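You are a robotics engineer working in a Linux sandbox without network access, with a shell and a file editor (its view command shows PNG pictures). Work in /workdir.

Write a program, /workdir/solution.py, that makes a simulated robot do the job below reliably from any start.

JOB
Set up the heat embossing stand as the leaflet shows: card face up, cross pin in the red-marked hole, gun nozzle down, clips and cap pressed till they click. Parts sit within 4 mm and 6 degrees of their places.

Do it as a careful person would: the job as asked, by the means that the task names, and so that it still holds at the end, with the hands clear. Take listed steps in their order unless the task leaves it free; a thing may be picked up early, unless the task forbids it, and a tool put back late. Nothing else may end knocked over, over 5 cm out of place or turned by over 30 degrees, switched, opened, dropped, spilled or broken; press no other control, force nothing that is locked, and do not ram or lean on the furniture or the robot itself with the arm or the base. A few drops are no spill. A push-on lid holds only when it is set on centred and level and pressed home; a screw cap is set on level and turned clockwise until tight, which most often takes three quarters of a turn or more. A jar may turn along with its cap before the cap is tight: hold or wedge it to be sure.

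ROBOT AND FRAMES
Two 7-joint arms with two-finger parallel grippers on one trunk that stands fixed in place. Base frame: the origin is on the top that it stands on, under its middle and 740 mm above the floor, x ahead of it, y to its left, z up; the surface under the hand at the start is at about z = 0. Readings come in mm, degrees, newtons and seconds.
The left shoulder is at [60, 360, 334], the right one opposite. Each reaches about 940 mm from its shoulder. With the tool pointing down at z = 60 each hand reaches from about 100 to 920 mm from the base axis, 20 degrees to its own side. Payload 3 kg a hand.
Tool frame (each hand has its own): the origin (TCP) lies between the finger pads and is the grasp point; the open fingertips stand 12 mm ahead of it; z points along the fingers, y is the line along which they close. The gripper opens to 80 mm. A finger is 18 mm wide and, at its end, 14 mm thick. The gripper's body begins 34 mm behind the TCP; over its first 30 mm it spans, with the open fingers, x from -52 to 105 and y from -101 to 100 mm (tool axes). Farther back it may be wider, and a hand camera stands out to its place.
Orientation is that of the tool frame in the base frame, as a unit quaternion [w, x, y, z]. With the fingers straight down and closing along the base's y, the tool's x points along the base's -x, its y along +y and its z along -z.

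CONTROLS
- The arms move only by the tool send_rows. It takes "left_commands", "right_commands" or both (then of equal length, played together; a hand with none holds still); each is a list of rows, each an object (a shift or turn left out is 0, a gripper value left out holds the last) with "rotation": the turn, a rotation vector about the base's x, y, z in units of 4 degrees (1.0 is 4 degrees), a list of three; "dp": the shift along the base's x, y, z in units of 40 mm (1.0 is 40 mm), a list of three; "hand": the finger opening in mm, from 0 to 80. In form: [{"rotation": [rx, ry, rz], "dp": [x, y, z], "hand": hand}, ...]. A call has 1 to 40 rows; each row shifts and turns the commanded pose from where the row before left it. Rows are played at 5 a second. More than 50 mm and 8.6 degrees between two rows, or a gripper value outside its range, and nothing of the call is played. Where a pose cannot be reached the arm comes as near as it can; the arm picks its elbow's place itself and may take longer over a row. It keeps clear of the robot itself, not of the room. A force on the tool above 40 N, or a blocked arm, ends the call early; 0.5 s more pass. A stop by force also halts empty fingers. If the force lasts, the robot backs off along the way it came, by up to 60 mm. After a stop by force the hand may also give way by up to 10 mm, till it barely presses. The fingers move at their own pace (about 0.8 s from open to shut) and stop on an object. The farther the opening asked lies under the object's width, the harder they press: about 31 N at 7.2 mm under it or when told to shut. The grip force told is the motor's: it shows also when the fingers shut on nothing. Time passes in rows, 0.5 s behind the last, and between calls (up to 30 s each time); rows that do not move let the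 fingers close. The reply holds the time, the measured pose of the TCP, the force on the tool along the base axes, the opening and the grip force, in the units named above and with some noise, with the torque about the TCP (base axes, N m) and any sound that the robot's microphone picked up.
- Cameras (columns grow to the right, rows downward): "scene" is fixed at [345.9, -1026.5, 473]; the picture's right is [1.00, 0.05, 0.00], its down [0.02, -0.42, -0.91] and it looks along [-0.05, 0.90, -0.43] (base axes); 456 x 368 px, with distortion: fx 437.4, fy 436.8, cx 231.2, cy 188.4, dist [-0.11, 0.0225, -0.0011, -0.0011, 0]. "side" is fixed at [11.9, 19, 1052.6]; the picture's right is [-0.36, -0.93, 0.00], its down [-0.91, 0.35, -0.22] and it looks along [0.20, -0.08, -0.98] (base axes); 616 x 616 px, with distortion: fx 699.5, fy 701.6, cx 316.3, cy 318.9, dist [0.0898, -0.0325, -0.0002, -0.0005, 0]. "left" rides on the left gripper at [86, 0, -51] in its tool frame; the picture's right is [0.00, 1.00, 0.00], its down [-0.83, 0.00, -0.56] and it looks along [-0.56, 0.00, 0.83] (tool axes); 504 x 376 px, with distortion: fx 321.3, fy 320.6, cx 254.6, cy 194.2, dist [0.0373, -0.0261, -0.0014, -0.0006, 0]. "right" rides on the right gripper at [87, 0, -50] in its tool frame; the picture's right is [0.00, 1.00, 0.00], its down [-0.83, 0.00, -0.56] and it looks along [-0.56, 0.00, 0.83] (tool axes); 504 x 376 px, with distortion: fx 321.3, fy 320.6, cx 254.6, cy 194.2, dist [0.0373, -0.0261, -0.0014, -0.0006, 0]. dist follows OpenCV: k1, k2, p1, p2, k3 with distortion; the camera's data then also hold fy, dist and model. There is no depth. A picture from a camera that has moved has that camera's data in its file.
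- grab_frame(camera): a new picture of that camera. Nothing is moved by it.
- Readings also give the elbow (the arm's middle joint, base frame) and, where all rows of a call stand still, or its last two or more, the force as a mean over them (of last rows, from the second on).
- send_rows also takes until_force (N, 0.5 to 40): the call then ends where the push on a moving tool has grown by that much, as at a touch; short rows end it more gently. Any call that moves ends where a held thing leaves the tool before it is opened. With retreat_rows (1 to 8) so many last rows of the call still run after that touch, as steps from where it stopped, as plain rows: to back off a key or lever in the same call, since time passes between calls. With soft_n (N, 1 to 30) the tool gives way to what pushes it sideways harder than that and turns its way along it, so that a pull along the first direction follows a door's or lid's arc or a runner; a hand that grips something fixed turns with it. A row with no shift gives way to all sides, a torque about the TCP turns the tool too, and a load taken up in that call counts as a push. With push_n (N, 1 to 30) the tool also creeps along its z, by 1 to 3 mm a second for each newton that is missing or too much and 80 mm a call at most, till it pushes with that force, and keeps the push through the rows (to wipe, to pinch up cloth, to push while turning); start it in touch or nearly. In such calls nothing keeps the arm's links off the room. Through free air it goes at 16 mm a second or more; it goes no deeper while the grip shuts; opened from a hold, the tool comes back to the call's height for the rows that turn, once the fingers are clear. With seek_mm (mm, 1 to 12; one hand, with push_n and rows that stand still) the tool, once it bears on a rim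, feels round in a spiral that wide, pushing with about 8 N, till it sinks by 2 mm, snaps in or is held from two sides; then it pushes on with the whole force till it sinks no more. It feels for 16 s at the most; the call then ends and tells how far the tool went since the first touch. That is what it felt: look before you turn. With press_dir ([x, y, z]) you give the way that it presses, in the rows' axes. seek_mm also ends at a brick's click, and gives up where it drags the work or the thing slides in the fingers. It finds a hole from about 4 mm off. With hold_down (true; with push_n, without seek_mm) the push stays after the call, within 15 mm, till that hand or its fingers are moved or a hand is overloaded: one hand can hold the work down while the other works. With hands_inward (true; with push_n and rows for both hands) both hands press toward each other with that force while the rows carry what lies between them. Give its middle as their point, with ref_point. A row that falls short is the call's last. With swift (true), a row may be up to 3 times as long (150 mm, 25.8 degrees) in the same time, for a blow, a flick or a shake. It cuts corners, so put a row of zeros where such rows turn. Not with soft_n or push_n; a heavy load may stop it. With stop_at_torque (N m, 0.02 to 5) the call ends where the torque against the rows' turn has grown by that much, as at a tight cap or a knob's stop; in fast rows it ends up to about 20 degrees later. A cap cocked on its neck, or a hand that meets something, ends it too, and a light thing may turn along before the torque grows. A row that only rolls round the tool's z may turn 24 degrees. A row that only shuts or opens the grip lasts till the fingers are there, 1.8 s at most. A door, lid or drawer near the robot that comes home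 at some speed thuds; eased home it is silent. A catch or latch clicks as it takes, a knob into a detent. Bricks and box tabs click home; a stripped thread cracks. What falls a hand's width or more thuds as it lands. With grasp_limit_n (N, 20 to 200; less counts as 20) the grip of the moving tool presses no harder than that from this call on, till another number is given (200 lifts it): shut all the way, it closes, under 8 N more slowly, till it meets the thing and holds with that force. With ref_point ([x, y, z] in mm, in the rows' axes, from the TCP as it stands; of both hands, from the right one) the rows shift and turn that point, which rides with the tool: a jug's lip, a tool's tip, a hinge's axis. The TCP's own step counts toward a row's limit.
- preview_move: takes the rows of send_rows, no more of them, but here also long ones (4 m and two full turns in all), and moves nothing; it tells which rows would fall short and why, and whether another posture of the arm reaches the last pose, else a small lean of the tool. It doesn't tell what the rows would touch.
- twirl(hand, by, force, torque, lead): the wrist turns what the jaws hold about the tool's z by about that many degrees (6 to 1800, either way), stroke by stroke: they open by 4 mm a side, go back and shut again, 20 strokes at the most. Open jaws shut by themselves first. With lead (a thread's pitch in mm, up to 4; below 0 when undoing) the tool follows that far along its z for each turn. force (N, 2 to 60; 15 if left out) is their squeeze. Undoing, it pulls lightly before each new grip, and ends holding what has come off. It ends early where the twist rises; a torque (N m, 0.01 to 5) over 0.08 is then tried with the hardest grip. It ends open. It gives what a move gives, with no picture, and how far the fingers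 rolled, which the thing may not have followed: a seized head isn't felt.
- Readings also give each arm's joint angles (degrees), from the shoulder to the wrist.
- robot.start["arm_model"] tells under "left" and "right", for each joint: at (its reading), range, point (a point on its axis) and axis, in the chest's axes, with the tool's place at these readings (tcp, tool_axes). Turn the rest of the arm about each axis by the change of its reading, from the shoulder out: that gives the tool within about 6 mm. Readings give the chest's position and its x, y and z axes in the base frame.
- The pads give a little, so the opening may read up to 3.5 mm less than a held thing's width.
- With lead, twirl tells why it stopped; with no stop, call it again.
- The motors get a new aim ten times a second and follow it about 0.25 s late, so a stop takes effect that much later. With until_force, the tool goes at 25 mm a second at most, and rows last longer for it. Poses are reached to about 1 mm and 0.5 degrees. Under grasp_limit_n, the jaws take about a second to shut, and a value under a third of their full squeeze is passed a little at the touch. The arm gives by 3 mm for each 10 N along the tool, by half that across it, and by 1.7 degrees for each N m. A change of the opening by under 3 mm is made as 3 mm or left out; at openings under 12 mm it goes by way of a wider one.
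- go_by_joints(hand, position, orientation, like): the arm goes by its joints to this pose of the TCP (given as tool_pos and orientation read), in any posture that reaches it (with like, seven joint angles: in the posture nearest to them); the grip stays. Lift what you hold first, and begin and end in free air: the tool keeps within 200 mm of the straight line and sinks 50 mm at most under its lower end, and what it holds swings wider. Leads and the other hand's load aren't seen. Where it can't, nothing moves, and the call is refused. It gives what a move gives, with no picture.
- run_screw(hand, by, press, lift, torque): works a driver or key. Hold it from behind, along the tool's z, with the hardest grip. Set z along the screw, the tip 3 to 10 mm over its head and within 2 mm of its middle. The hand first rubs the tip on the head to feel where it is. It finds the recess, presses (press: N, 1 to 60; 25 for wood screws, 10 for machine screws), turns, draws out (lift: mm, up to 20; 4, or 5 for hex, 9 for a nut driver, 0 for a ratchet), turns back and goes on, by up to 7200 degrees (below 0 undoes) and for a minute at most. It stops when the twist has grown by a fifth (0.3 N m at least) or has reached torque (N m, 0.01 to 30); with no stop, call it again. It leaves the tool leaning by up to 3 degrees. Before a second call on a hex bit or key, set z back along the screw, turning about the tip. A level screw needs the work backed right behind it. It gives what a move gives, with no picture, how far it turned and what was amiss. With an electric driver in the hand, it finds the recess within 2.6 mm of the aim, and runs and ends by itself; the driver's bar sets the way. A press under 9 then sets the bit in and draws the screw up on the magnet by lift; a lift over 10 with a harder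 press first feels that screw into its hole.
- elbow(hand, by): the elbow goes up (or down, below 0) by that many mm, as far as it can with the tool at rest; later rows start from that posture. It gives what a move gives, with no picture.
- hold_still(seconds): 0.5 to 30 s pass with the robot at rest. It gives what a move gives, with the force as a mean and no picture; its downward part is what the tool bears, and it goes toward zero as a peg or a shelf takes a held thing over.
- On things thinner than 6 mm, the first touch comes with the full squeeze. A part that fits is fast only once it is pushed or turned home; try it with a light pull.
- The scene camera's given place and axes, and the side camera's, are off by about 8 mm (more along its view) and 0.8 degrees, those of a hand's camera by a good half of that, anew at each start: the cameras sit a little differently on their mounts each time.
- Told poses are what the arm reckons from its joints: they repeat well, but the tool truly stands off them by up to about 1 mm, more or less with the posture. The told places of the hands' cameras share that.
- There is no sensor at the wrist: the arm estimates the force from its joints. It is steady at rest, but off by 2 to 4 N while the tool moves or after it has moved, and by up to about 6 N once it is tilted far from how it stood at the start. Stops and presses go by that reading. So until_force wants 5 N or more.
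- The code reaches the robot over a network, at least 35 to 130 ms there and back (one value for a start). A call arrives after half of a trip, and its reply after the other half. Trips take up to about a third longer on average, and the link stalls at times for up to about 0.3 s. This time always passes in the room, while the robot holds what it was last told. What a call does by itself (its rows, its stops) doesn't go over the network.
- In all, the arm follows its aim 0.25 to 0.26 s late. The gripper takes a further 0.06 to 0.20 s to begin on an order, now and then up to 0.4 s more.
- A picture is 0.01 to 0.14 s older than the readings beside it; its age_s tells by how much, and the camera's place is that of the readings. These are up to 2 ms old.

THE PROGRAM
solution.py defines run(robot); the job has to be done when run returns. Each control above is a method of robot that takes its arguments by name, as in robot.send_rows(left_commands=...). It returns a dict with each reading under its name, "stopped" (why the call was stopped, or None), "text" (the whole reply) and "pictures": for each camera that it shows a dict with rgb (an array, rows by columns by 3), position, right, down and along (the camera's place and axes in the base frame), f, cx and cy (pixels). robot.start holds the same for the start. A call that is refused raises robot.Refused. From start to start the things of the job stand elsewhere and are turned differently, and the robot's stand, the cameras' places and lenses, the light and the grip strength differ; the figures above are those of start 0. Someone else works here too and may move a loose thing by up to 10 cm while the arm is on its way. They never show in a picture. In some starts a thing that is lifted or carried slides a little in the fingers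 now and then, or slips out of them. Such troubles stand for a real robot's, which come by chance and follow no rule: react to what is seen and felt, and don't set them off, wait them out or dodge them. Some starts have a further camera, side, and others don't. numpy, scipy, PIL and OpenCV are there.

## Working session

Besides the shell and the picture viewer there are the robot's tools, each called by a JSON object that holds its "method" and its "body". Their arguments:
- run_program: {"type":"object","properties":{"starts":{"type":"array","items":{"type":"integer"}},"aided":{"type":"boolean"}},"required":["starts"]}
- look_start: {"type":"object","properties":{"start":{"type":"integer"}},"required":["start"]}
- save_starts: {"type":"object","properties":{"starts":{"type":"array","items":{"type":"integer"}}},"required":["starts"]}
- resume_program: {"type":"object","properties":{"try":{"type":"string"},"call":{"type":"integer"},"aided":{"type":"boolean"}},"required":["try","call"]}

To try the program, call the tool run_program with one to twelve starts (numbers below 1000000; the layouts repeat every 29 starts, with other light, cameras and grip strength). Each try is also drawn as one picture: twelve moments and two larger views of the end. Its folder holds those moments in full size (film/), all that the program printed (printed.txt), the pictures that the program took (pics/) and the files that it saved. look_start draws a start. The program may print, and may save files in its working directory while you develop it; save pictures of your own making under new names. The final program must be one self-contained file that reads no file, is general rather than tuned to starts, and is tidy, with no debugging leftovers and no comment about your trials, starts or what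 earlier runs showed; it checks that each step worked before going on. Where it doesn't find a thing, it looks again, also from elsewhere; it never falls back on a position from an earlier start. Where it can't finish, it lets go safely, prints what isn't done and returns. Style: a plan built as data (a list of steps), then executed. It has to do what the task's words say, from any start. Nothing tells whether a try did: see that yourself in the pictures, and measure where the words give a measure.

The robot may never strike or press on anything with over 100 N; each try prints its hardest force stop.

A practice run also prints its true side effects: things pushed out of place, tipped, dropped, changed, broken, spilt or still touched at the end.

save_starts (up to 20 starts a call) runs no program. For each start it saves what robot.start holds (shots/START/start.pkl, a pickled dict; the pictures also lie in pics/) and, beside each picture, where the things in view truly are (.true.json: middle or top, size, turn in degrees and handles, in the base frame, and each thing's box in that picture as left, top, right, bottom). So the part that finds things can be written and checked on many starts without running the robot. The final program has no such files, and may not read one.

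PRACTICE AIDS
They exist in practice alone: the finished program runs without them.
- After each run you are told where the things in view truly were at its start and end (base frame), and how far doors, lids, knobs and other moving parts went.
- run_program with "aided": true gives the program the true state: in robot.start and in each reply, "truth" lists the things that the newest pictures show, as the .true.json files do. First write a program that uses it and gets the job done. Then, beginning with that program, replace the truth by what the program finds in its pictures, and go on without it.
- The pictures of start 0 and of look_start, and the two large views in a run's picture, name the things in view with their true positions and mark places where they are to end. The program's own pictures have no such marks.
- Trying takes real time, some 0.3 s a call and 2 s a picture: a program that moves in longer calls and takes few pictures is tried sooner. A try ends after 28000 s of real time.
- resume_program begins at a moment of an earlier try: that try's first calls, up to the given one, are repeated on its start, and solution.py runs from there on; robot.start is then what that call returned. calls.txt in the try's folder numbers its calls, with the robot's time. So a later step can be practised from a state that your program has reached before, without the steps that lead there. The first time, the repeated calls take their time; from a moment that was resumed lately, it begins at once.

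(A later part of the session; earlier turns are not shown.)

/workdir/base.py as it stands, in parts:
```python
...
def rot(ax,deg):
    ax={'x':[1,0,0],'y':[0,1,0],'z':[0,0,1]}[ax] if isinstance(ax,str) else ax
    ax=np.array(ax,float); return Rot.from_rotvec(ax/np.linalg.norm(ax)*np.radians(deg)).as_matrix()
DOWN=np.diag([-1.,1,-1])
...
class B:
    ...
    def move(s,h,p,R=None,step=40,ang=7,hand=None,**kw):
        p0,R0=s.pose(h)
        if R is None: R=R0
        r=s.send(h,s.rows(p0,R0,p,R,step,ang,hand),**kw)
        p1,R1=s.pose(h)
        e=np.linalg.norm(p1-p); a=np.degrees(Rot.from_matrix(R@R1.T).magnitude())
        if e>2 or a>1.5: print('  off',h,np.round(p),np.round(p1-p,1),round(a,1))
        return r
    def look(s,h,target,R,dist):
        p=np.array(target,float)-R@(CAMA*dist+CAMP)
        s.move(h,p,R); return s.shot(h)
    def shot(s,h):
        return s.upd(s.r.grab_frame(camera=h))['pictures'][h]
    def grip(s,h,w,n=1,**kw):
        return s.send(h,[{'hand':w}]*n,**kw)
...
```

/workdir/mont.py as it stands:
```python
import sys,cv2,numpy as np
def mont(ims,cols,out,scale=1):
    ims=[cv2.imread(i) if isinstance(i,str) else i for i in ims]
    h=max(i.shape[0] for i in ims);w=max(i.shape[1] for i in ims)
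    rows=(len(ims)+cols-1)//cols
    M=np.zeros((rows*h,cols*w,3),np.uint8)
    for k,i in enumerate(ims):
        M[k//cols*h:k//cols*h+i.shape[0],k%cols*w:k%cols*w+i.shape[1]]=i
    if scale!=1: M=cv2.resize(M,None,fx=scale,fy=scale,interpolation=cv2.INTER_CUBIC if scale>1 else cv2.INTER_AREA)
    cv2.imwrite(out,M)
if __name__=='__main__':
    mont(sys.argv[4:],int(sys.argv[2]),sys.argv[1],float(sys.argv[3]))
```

View /workdir/v/p0.png

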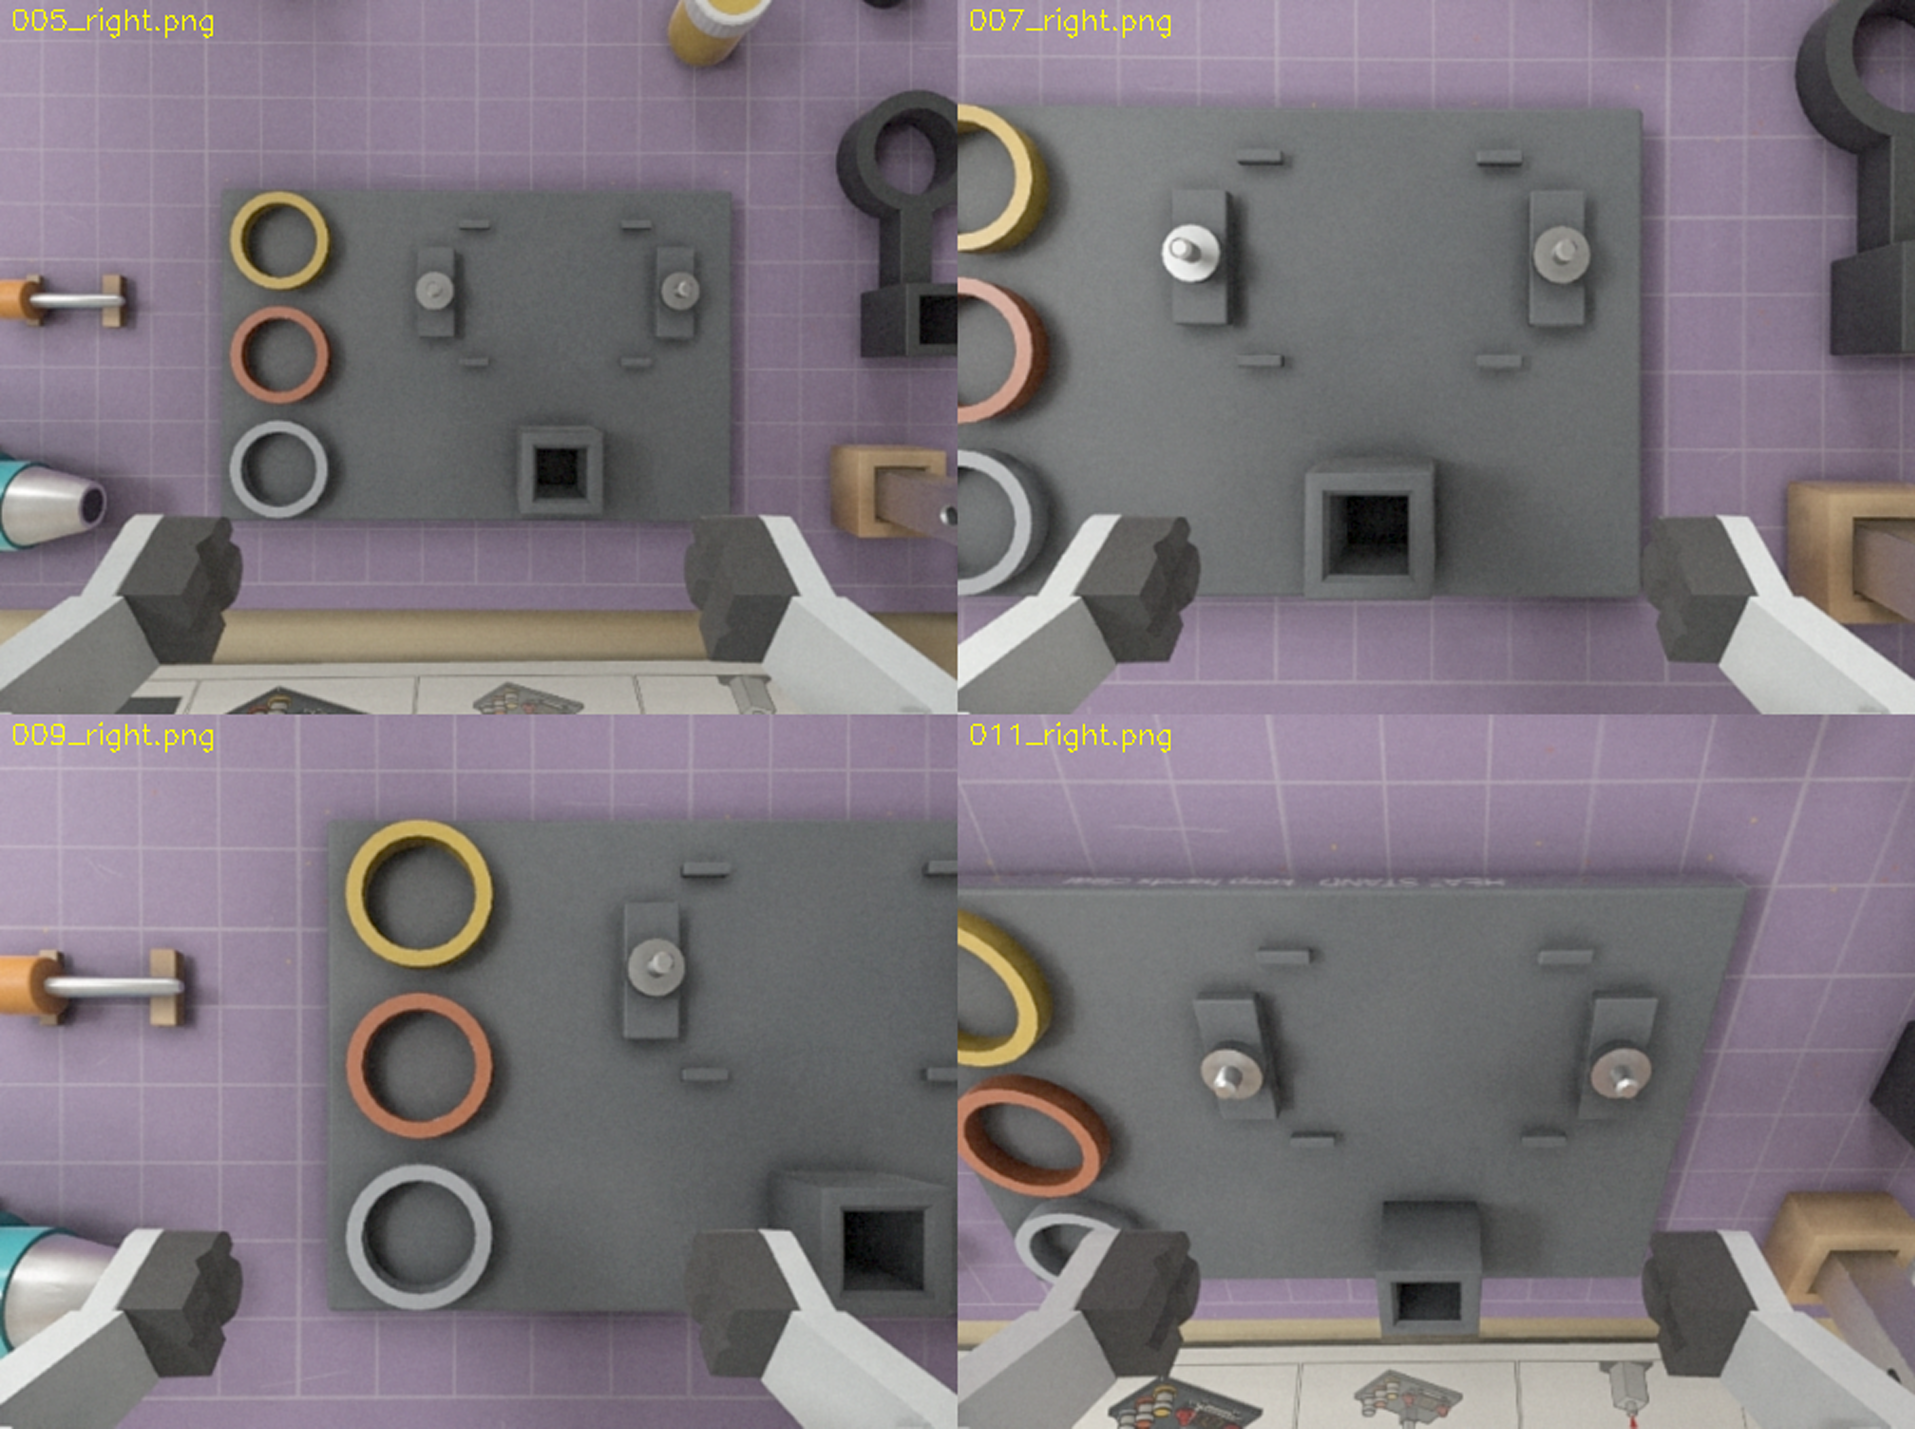

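View /workdir/v/p1.png

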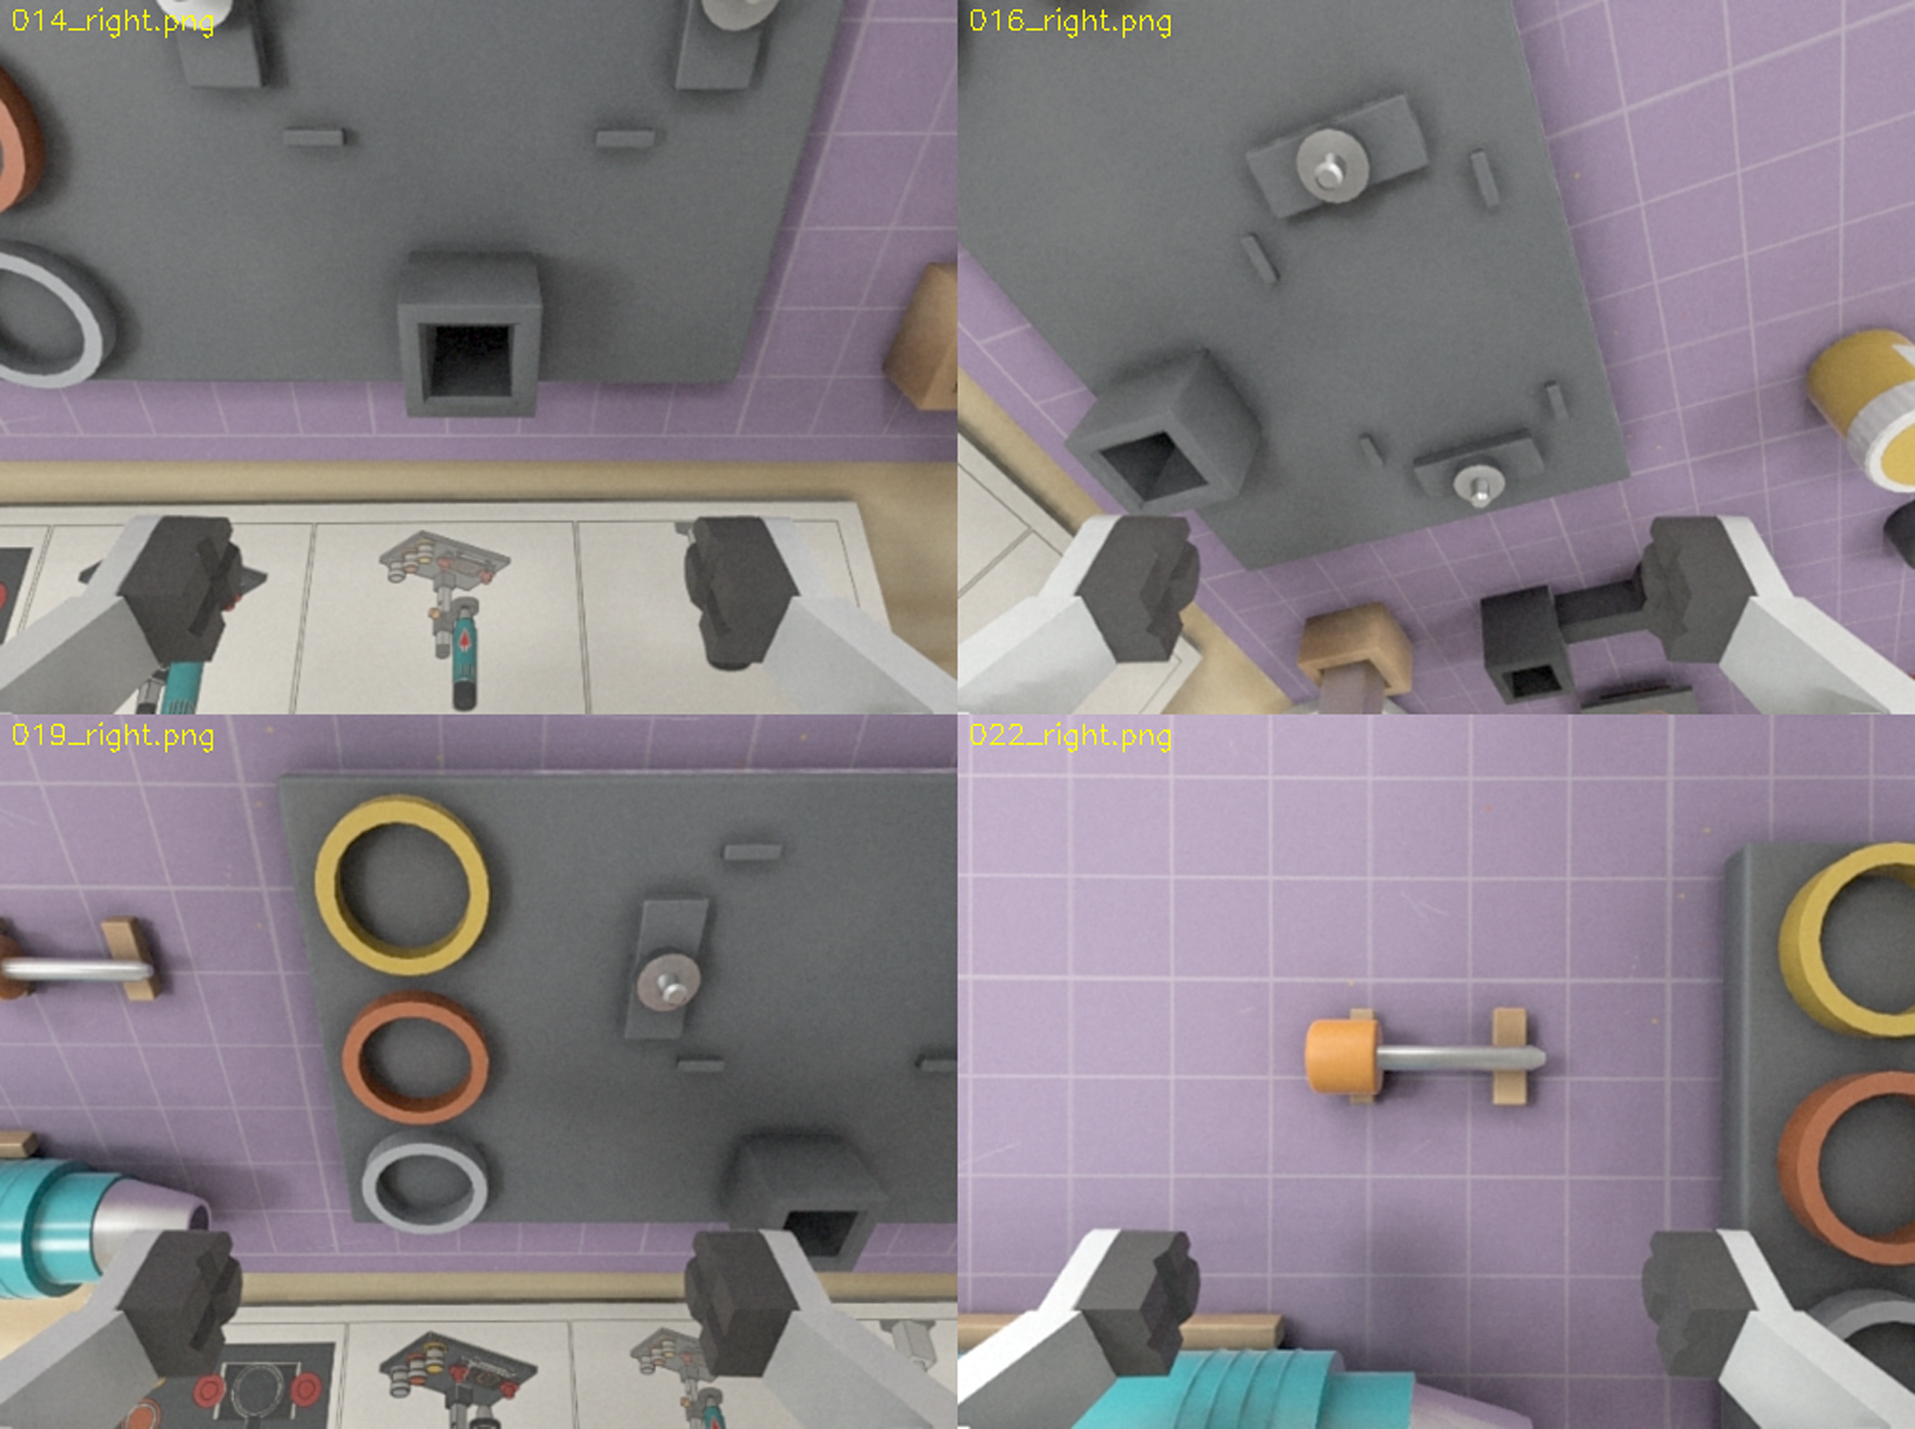

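View /workdir/v/p2.png

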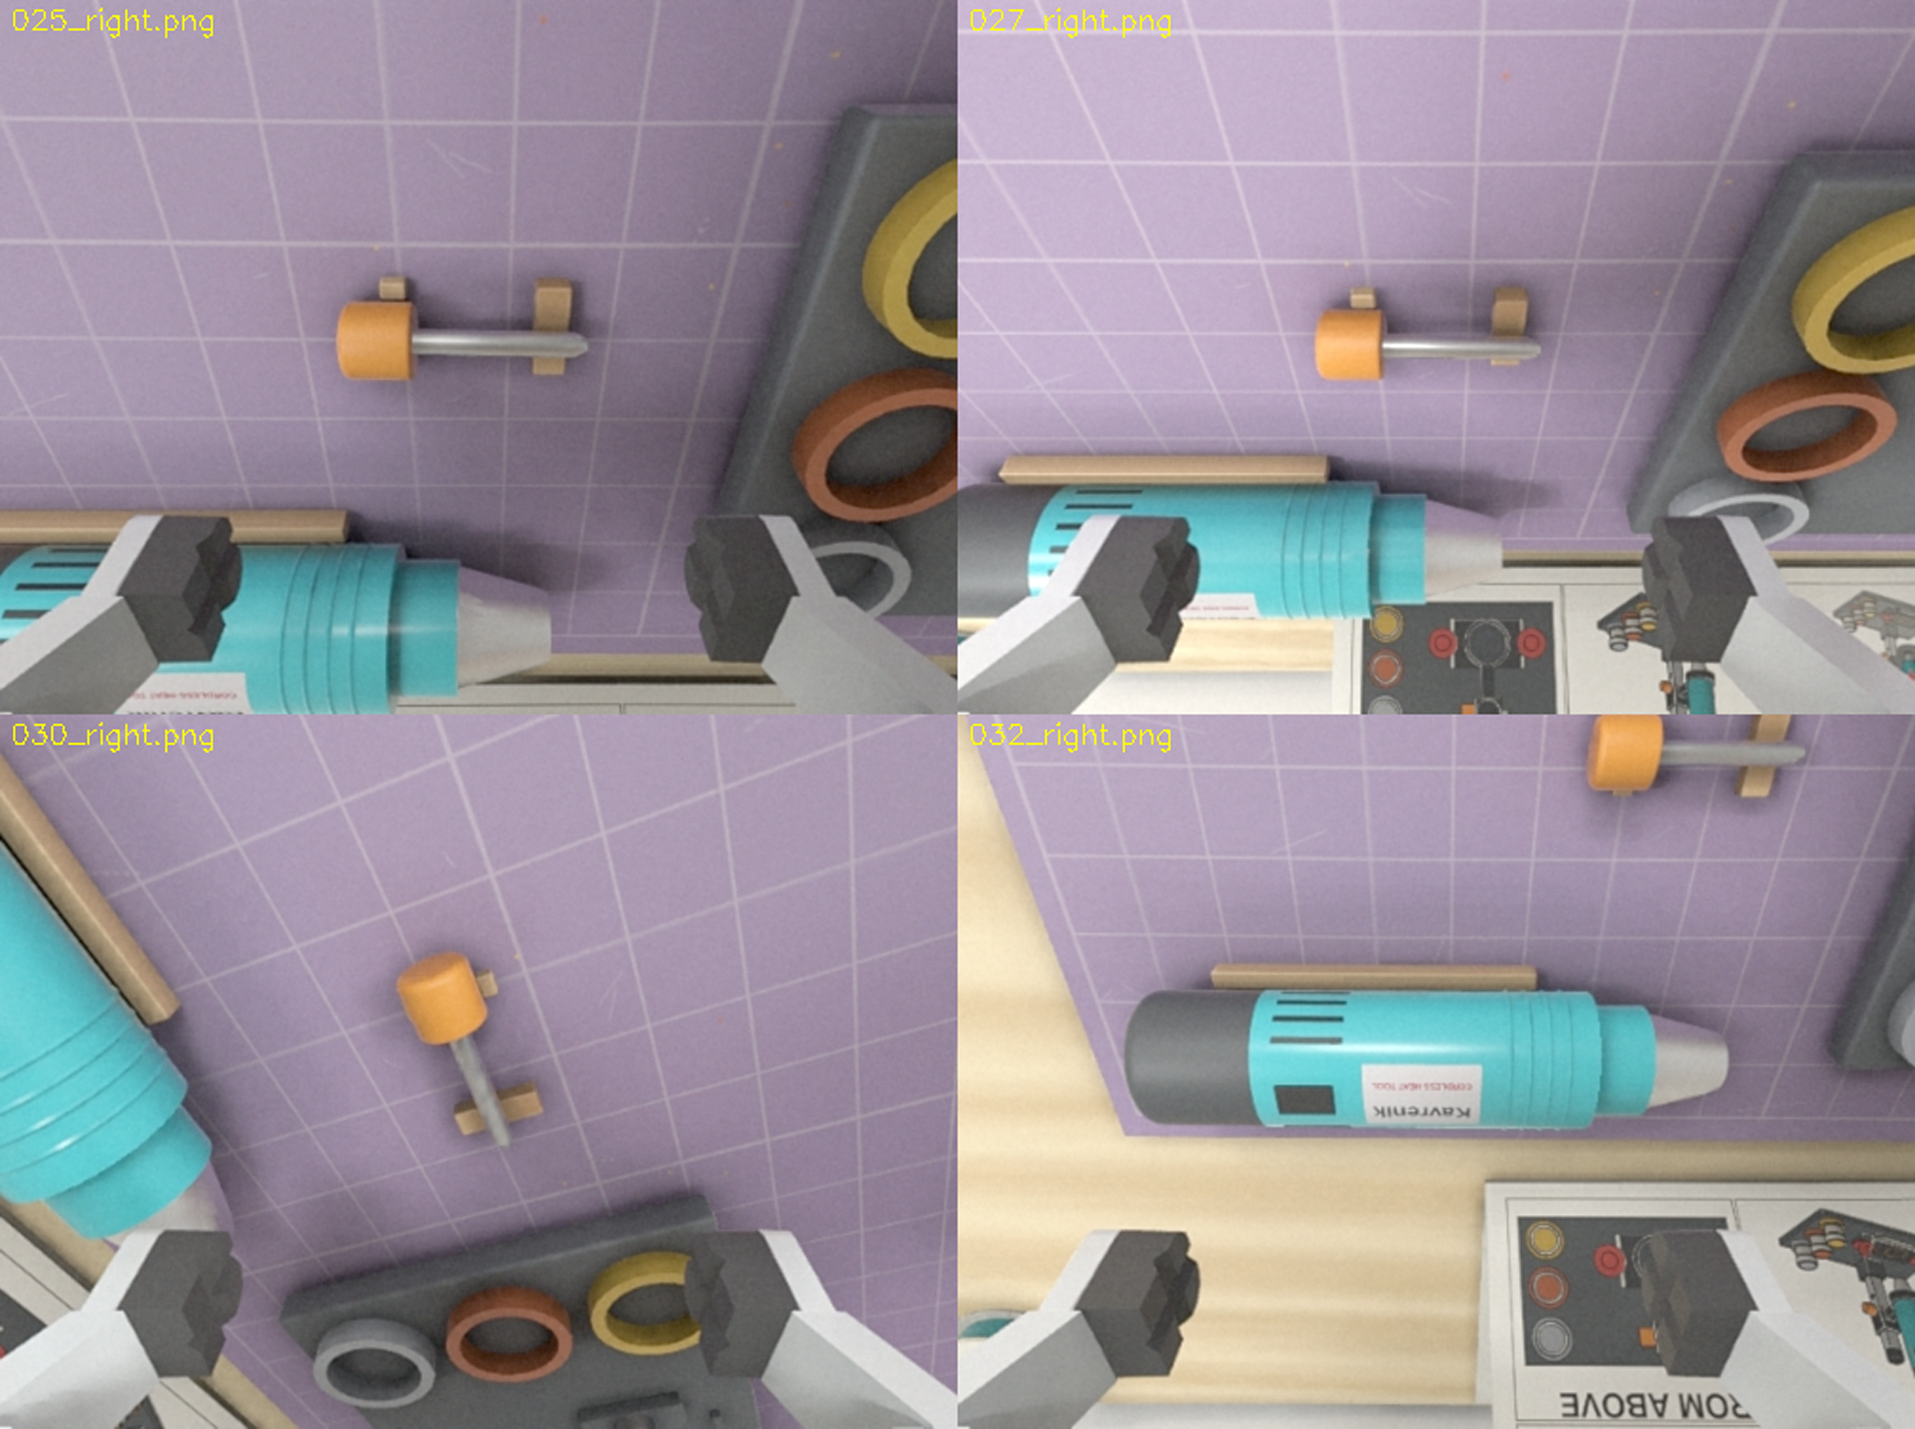

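```bash
cd /workdir; python3 - <<'E'
import cv2,glob,numpy as np
from mont import mont
def g(names,out,cols=3,sc=1.25):
    ims=[]
    for n in names:
        f=glob.glob(f'runs/005_start0/pics/{n:03d}_*.png')[0]
        i=cv2.imread(f); i=(255*(i/255.)**0.7).astype(np.uint8); cv2.putText(i,f[-13:],(5,15),0,0.5,(0,255,255)); ims.append(i)
    mont(ims,cols,out,sc)
g([34,39,43,45,47,50,54,57,62],'v/a.png')
g([65,72,74,77,79,81,85,92,94],'v/b.png')
E
```

```text
(no output)
```

View /workdir/v/a.png

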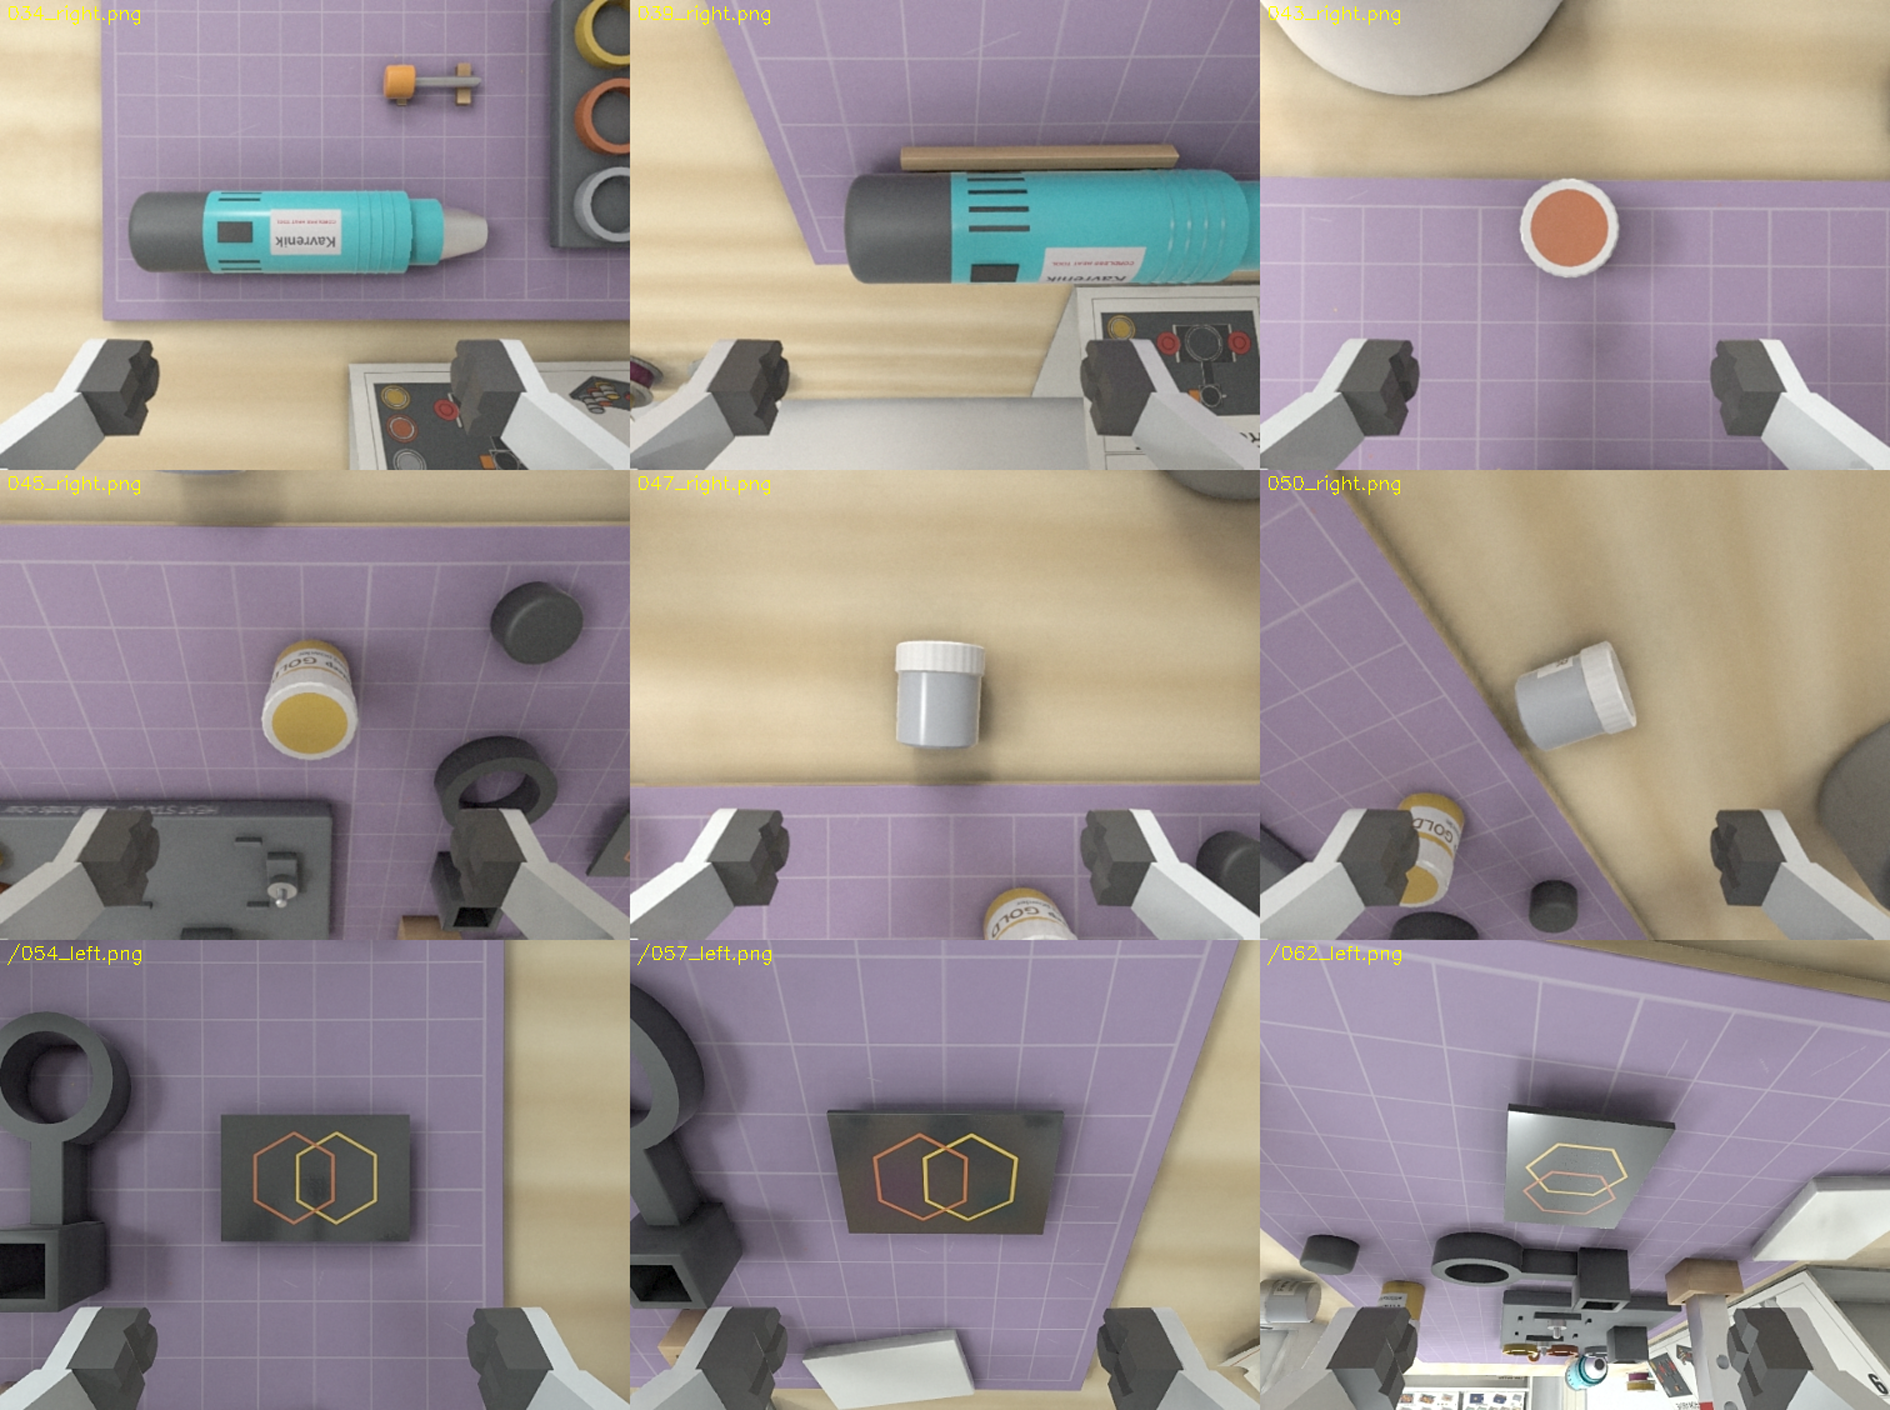

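View /workdir/v/b.png

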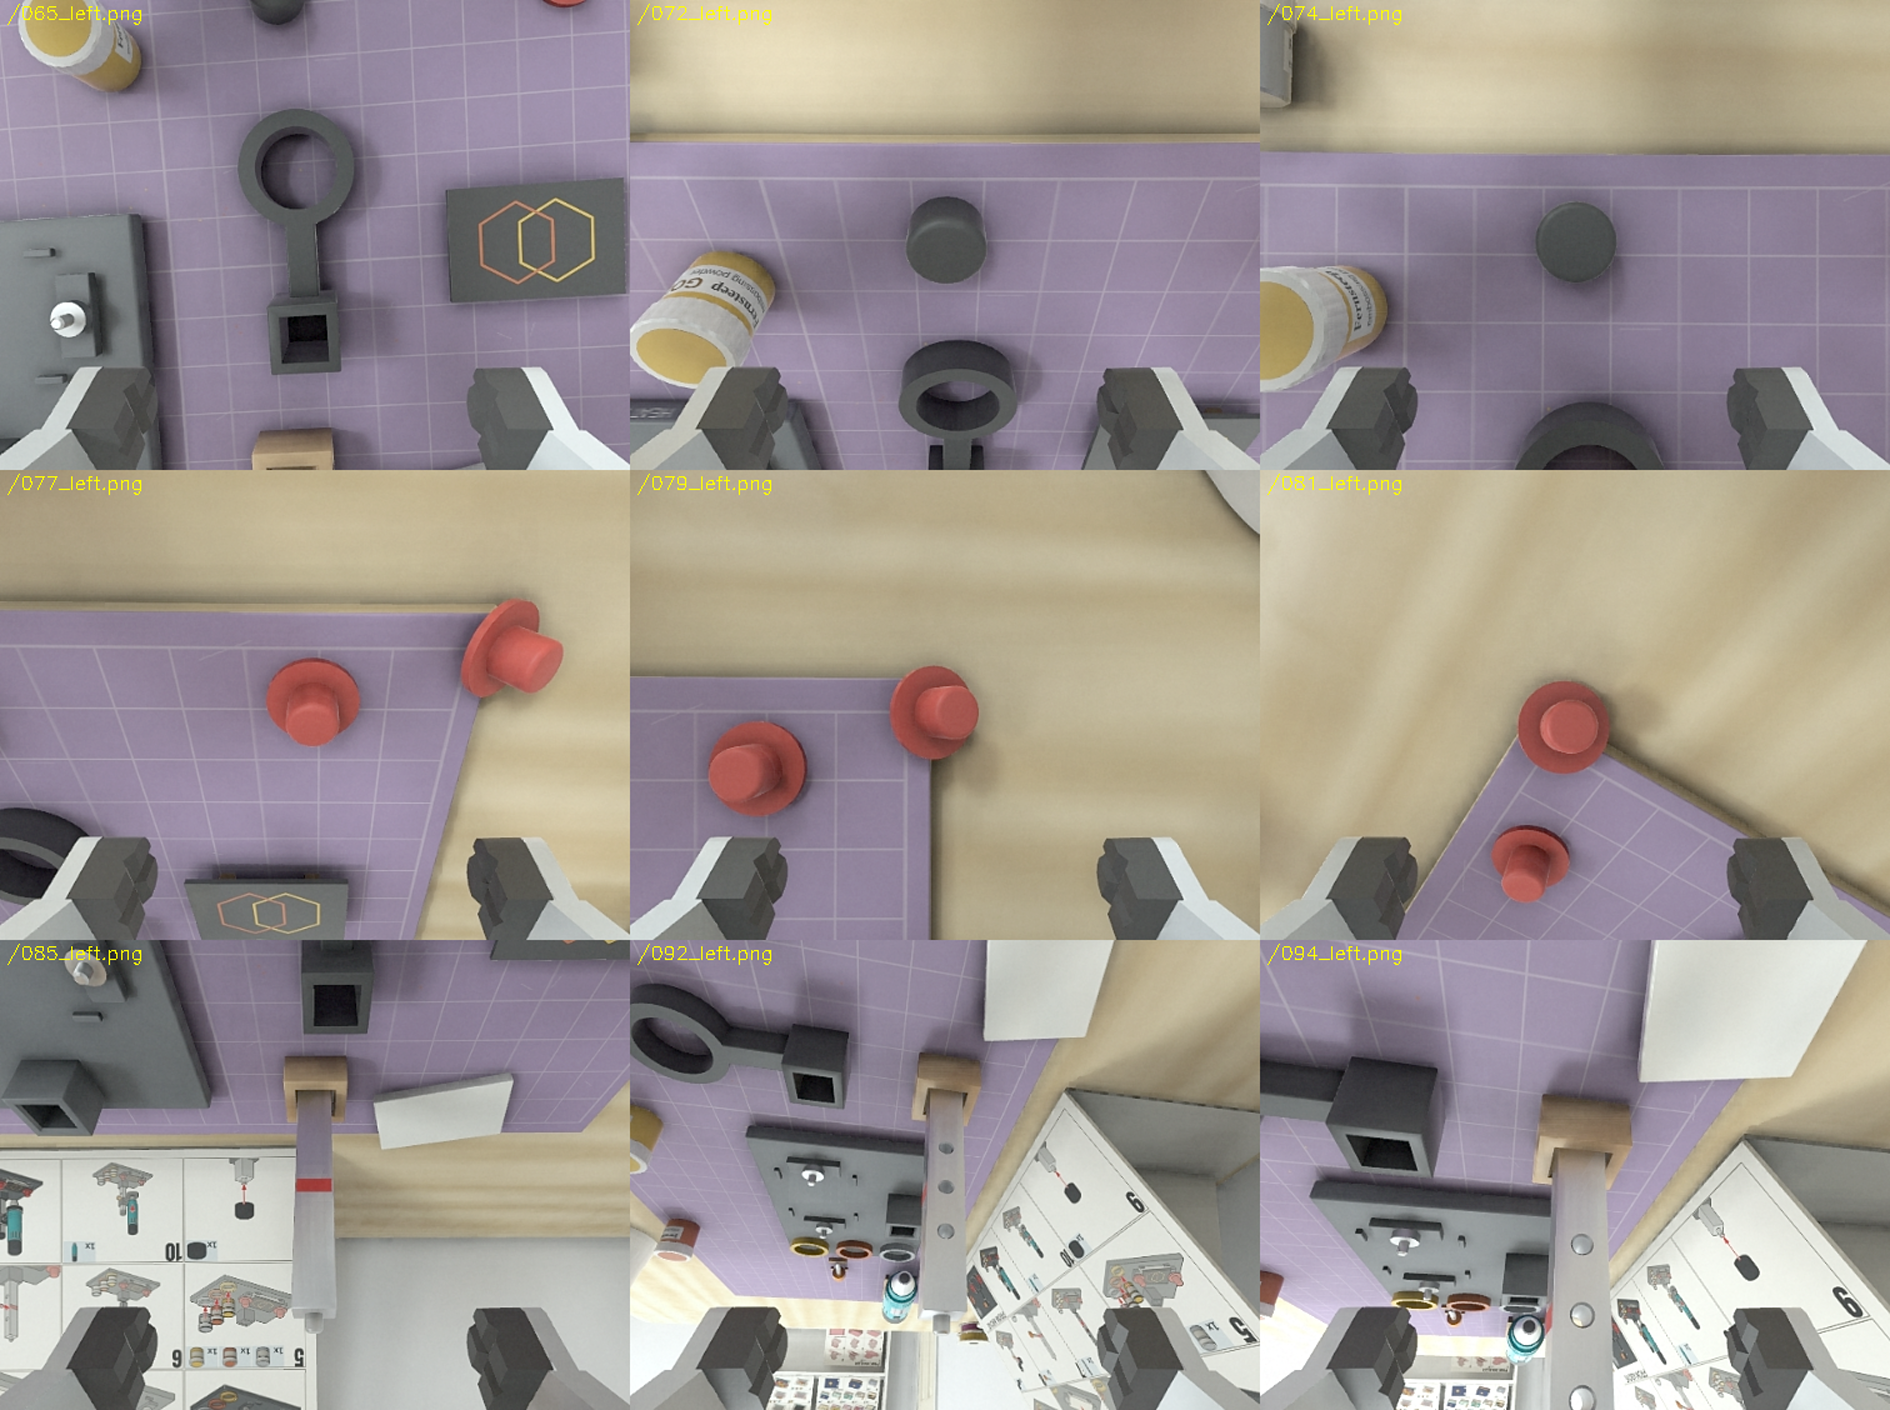

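```bash
cd /workdir; cat base.py > solution.py; cat >> solution.py <<'E'
def run(robot):
    b=B(robot)
    T={t['name']:np.array(t['centre']) for t in robot.start['truth']}
    V=rot('y',34.3)@DOWN
    B0=T['stand base']
    b.move('left',[450,330,340])
    h='right'
    b.move(h,[430,-150,330])
    def lk(name,t,R,d):
        b.look(h,t,R,d); print(name,b.st['t'],b.st[h+'_joint angles'])
    for yaw,tilt,d in [(0,34,270),(0,0,260),(60,0,270),(60,30,270),(110,15,290),(-50,15,280),(-50,34,280)]:
        lk('base',B0,rot('z',yaw)@rot('y',tilt)@DOWN,d)
    b.move(h,[400,-300,350],DOWN)
    b.move('left',[400,150,330],DOWN)
    C=np.array([400,150,370])
    Rh=rot('z',90)@rot('y',-55.7)@DOWN
    lk('hand',C,Rh,330)
    b.move('left',[400,150,330],rot('z',-45)@DOWN); b.shot(h)
    b.move('left',[400,150,330],rot('z',-90)@DOWN); b.shot(h)
    b.move('left',[400,150,330],rot('z',90)@DOWN); b.shot(h)
    b.move('left',[400,150,330],DOWN); 
    lk('hand',C+[-20,0,0],Rh,240)
    b.move('left',[400,100,370],rot('x',-90)@DOWN); b.shot(h)
    b.grip('left',0,5); b.shot(h); b.shot('left')
    b.grip('left',20,5); b.shot('left')
    b.grip('left',80,5); 
    b.move('left',[400,30,370],rot('z',-90)@DOWN@rot('z',0)); b.shot(h)
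    b.move('left',[400,30,370],rot('z',-20)@DOWN); b.shot(h)
    b.move('left',[400,30,370],rot('z',-45)@DOWN); b.shot(h)
E
```

```text
(no output)
```

{"method": "run_program", "body": {"starts": [1], "aided": true}}

```text
start 1: the program ran to its end; ended at 54 s after 43 calls; force stops 0; side effects: none; picture: runs/006_start1/film.png
truly, at the start (base frame, mm): gold powder pot middle [225.0, -139.0, 28.0], turned -62.0 degrees; copper powder pot middle [235.0, -192.0, 28.0], turned -88.0 degrees; silver powder pot middle [164.0, -110.0, 19.0], turned 80.0 degrees; white tile middle [549.0, 155.0, 13.0], turned 175.0 degrees; powdered card middle [380.0, 205.0, 20.0], turned -90.0 degrees; square column middle [490.0, 85.0, 88.0], turned -90.0 degrees; cross pin middle [406.0, -288.0, 18.0], turned 152.0 degrees; holder arm middle [372.0, 95.0, 25.0], turned -90.0 degrees; cordless heat gun middle [496.0, -360.0, 32.0], turned -180.0 degrees; red clip middle [184.0, 184.0, 9.0], turned 178.0 degrees; red clip middle [306.0, 264.0, 18.0], turned 46.0 degrees; column cap middle [251.0, 53.0, 17.0], turned 21.0 degrees; heat stand leaflet middle [676.0, -145.0, 133.0], turned -89.0 degrees; napkin middle [431.0, 461.0, 27.0], its own corners [[329.0, 567.0, 45.0], [367.0, 430.0, 0.0], [522.0, 366.0, 8.0], [581.0, 447.0, 15.0]], 23% lying open; stand base middle [430.0, -100.0, 31.0], turned -90.0 degrees; purple project board middle [385.0, -100.0, 16.0], turned -90.0 degrees
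truly, at the end (base frame, mm): gold powder pot middle [225.0, -139.0, 28.0], turned -62.0 degrees; copper powder pot middle [235.0, -192.0, 28.0], turned -88.0 degrees; silver powder pot middle [164.0, -110.0, 19.0], turned 80.0 degrees; white tile middle [549.0, 155.0, 13.0], turned 175.0 degrees; powdered card middle [380.0, 205.0, 20.0], turned -90.0 degrees; square column middle [490.0, 85.0, 88.0], turned -90.0 degrees; cross pin middle [406.0, -288.0, 18.0], turned 152.0 degrees; holder arm middle [372.0, 95.0, 25.0], turned -90.0 degrees; cordless heat gun middle [496.0, -360.0, 32.0], turned -180.0 degrees; red clip middle [184.0, 184.0, 9.0], turned 178.0 degrees; red clip middle [306.0, 264.0, 18.0], turned 46.0 degrees; column cap middle [251.0, 53.0, 17.0], turned 21.0 degrees; stand base middle [430.0, -100.0, 31.0], turned -90.0 degrees; purple project board middle [385.0, -100.0, 16.0], turned -90.0 degrees; napkin middle [431.0, 461.0, 27.0], its own corners [[329.0, 567.0, 45.0], [367.0, 430.0, 0.0], [522.0, 366.0, 8.0], [581.0, 447.0, 15.0]], 23% lying open
base 5.3 [14.5, 16.8, 12.6, 114.1, 12.0, 80.6, 22.5]
base 7.1 [21.0, -12.2, 20.0, 154.5, 6.1, 37.0, 35.9]
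base 9.8 [24.7, -13.9, 6.6, 155.5, 2.7, 38.8, -31.3]
base 11.6 [27.7, 13.7, 13.4, 117.2, -12.7, 78.6, -12.5]
base 14.0 [24.0, -7.0, 12.3, 142.0, -16.8, 50.2, -62.6]
base 19.4 [20.0, -6.3, 14.0, 143.0, 22.7, 47.0, 67.9]
base 20.8 [13.9, 1.5, 5.2, 135.1, 36.2, 62.5, 46.1]
hand 28.9 [72.6, -46.9, -41.5, 154.2, 29.0, 33.3, -78.2]
  off left [400 150 330] [-1.  -1.2  0.4] 61.8
hand 42.5 [87.2, -38.2, -40.9, 150.4, 38.0, 22.0, -77.3]
  off left [400 100 370] [ -2.   47.3 -38.6] 104.9
  off left [400  30 370] [ -2.3 116.1 -38.9] 151.4
  off left [400  30 370] [ -3.7 115.6 -37.8] 81.4
  off left [400  30 370] [ -4.1 115.  -37.9] 105.9
```

```bash
cd /workdir; ls runs/006_start1/pics/*.png | tail -n +12; python3 mont.py v/a.png 3 1.25 $(ls runs/006_start1/pics/*.png | tail -n +12 | head -9)
```

```text
runs/006_start1/pics/024_right.png
runs/006_start1/pics/027_right.png
runs/006_start1/pics/029_right.png
runs/006_start1/pics/032_right.png
runs/006_start1/pics/035_right.png
runs/006_start1/pics/037_right.png
runs/006_start1/pics/040_right.png
runs/006_start1/pics/041_left.png
runs/006_start1/pics/043_left.png
runs/006_start1/pics/047_right.png
runs/006_start1/pics/049_right.png
runs/006_start1/pics/051_right.png
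```

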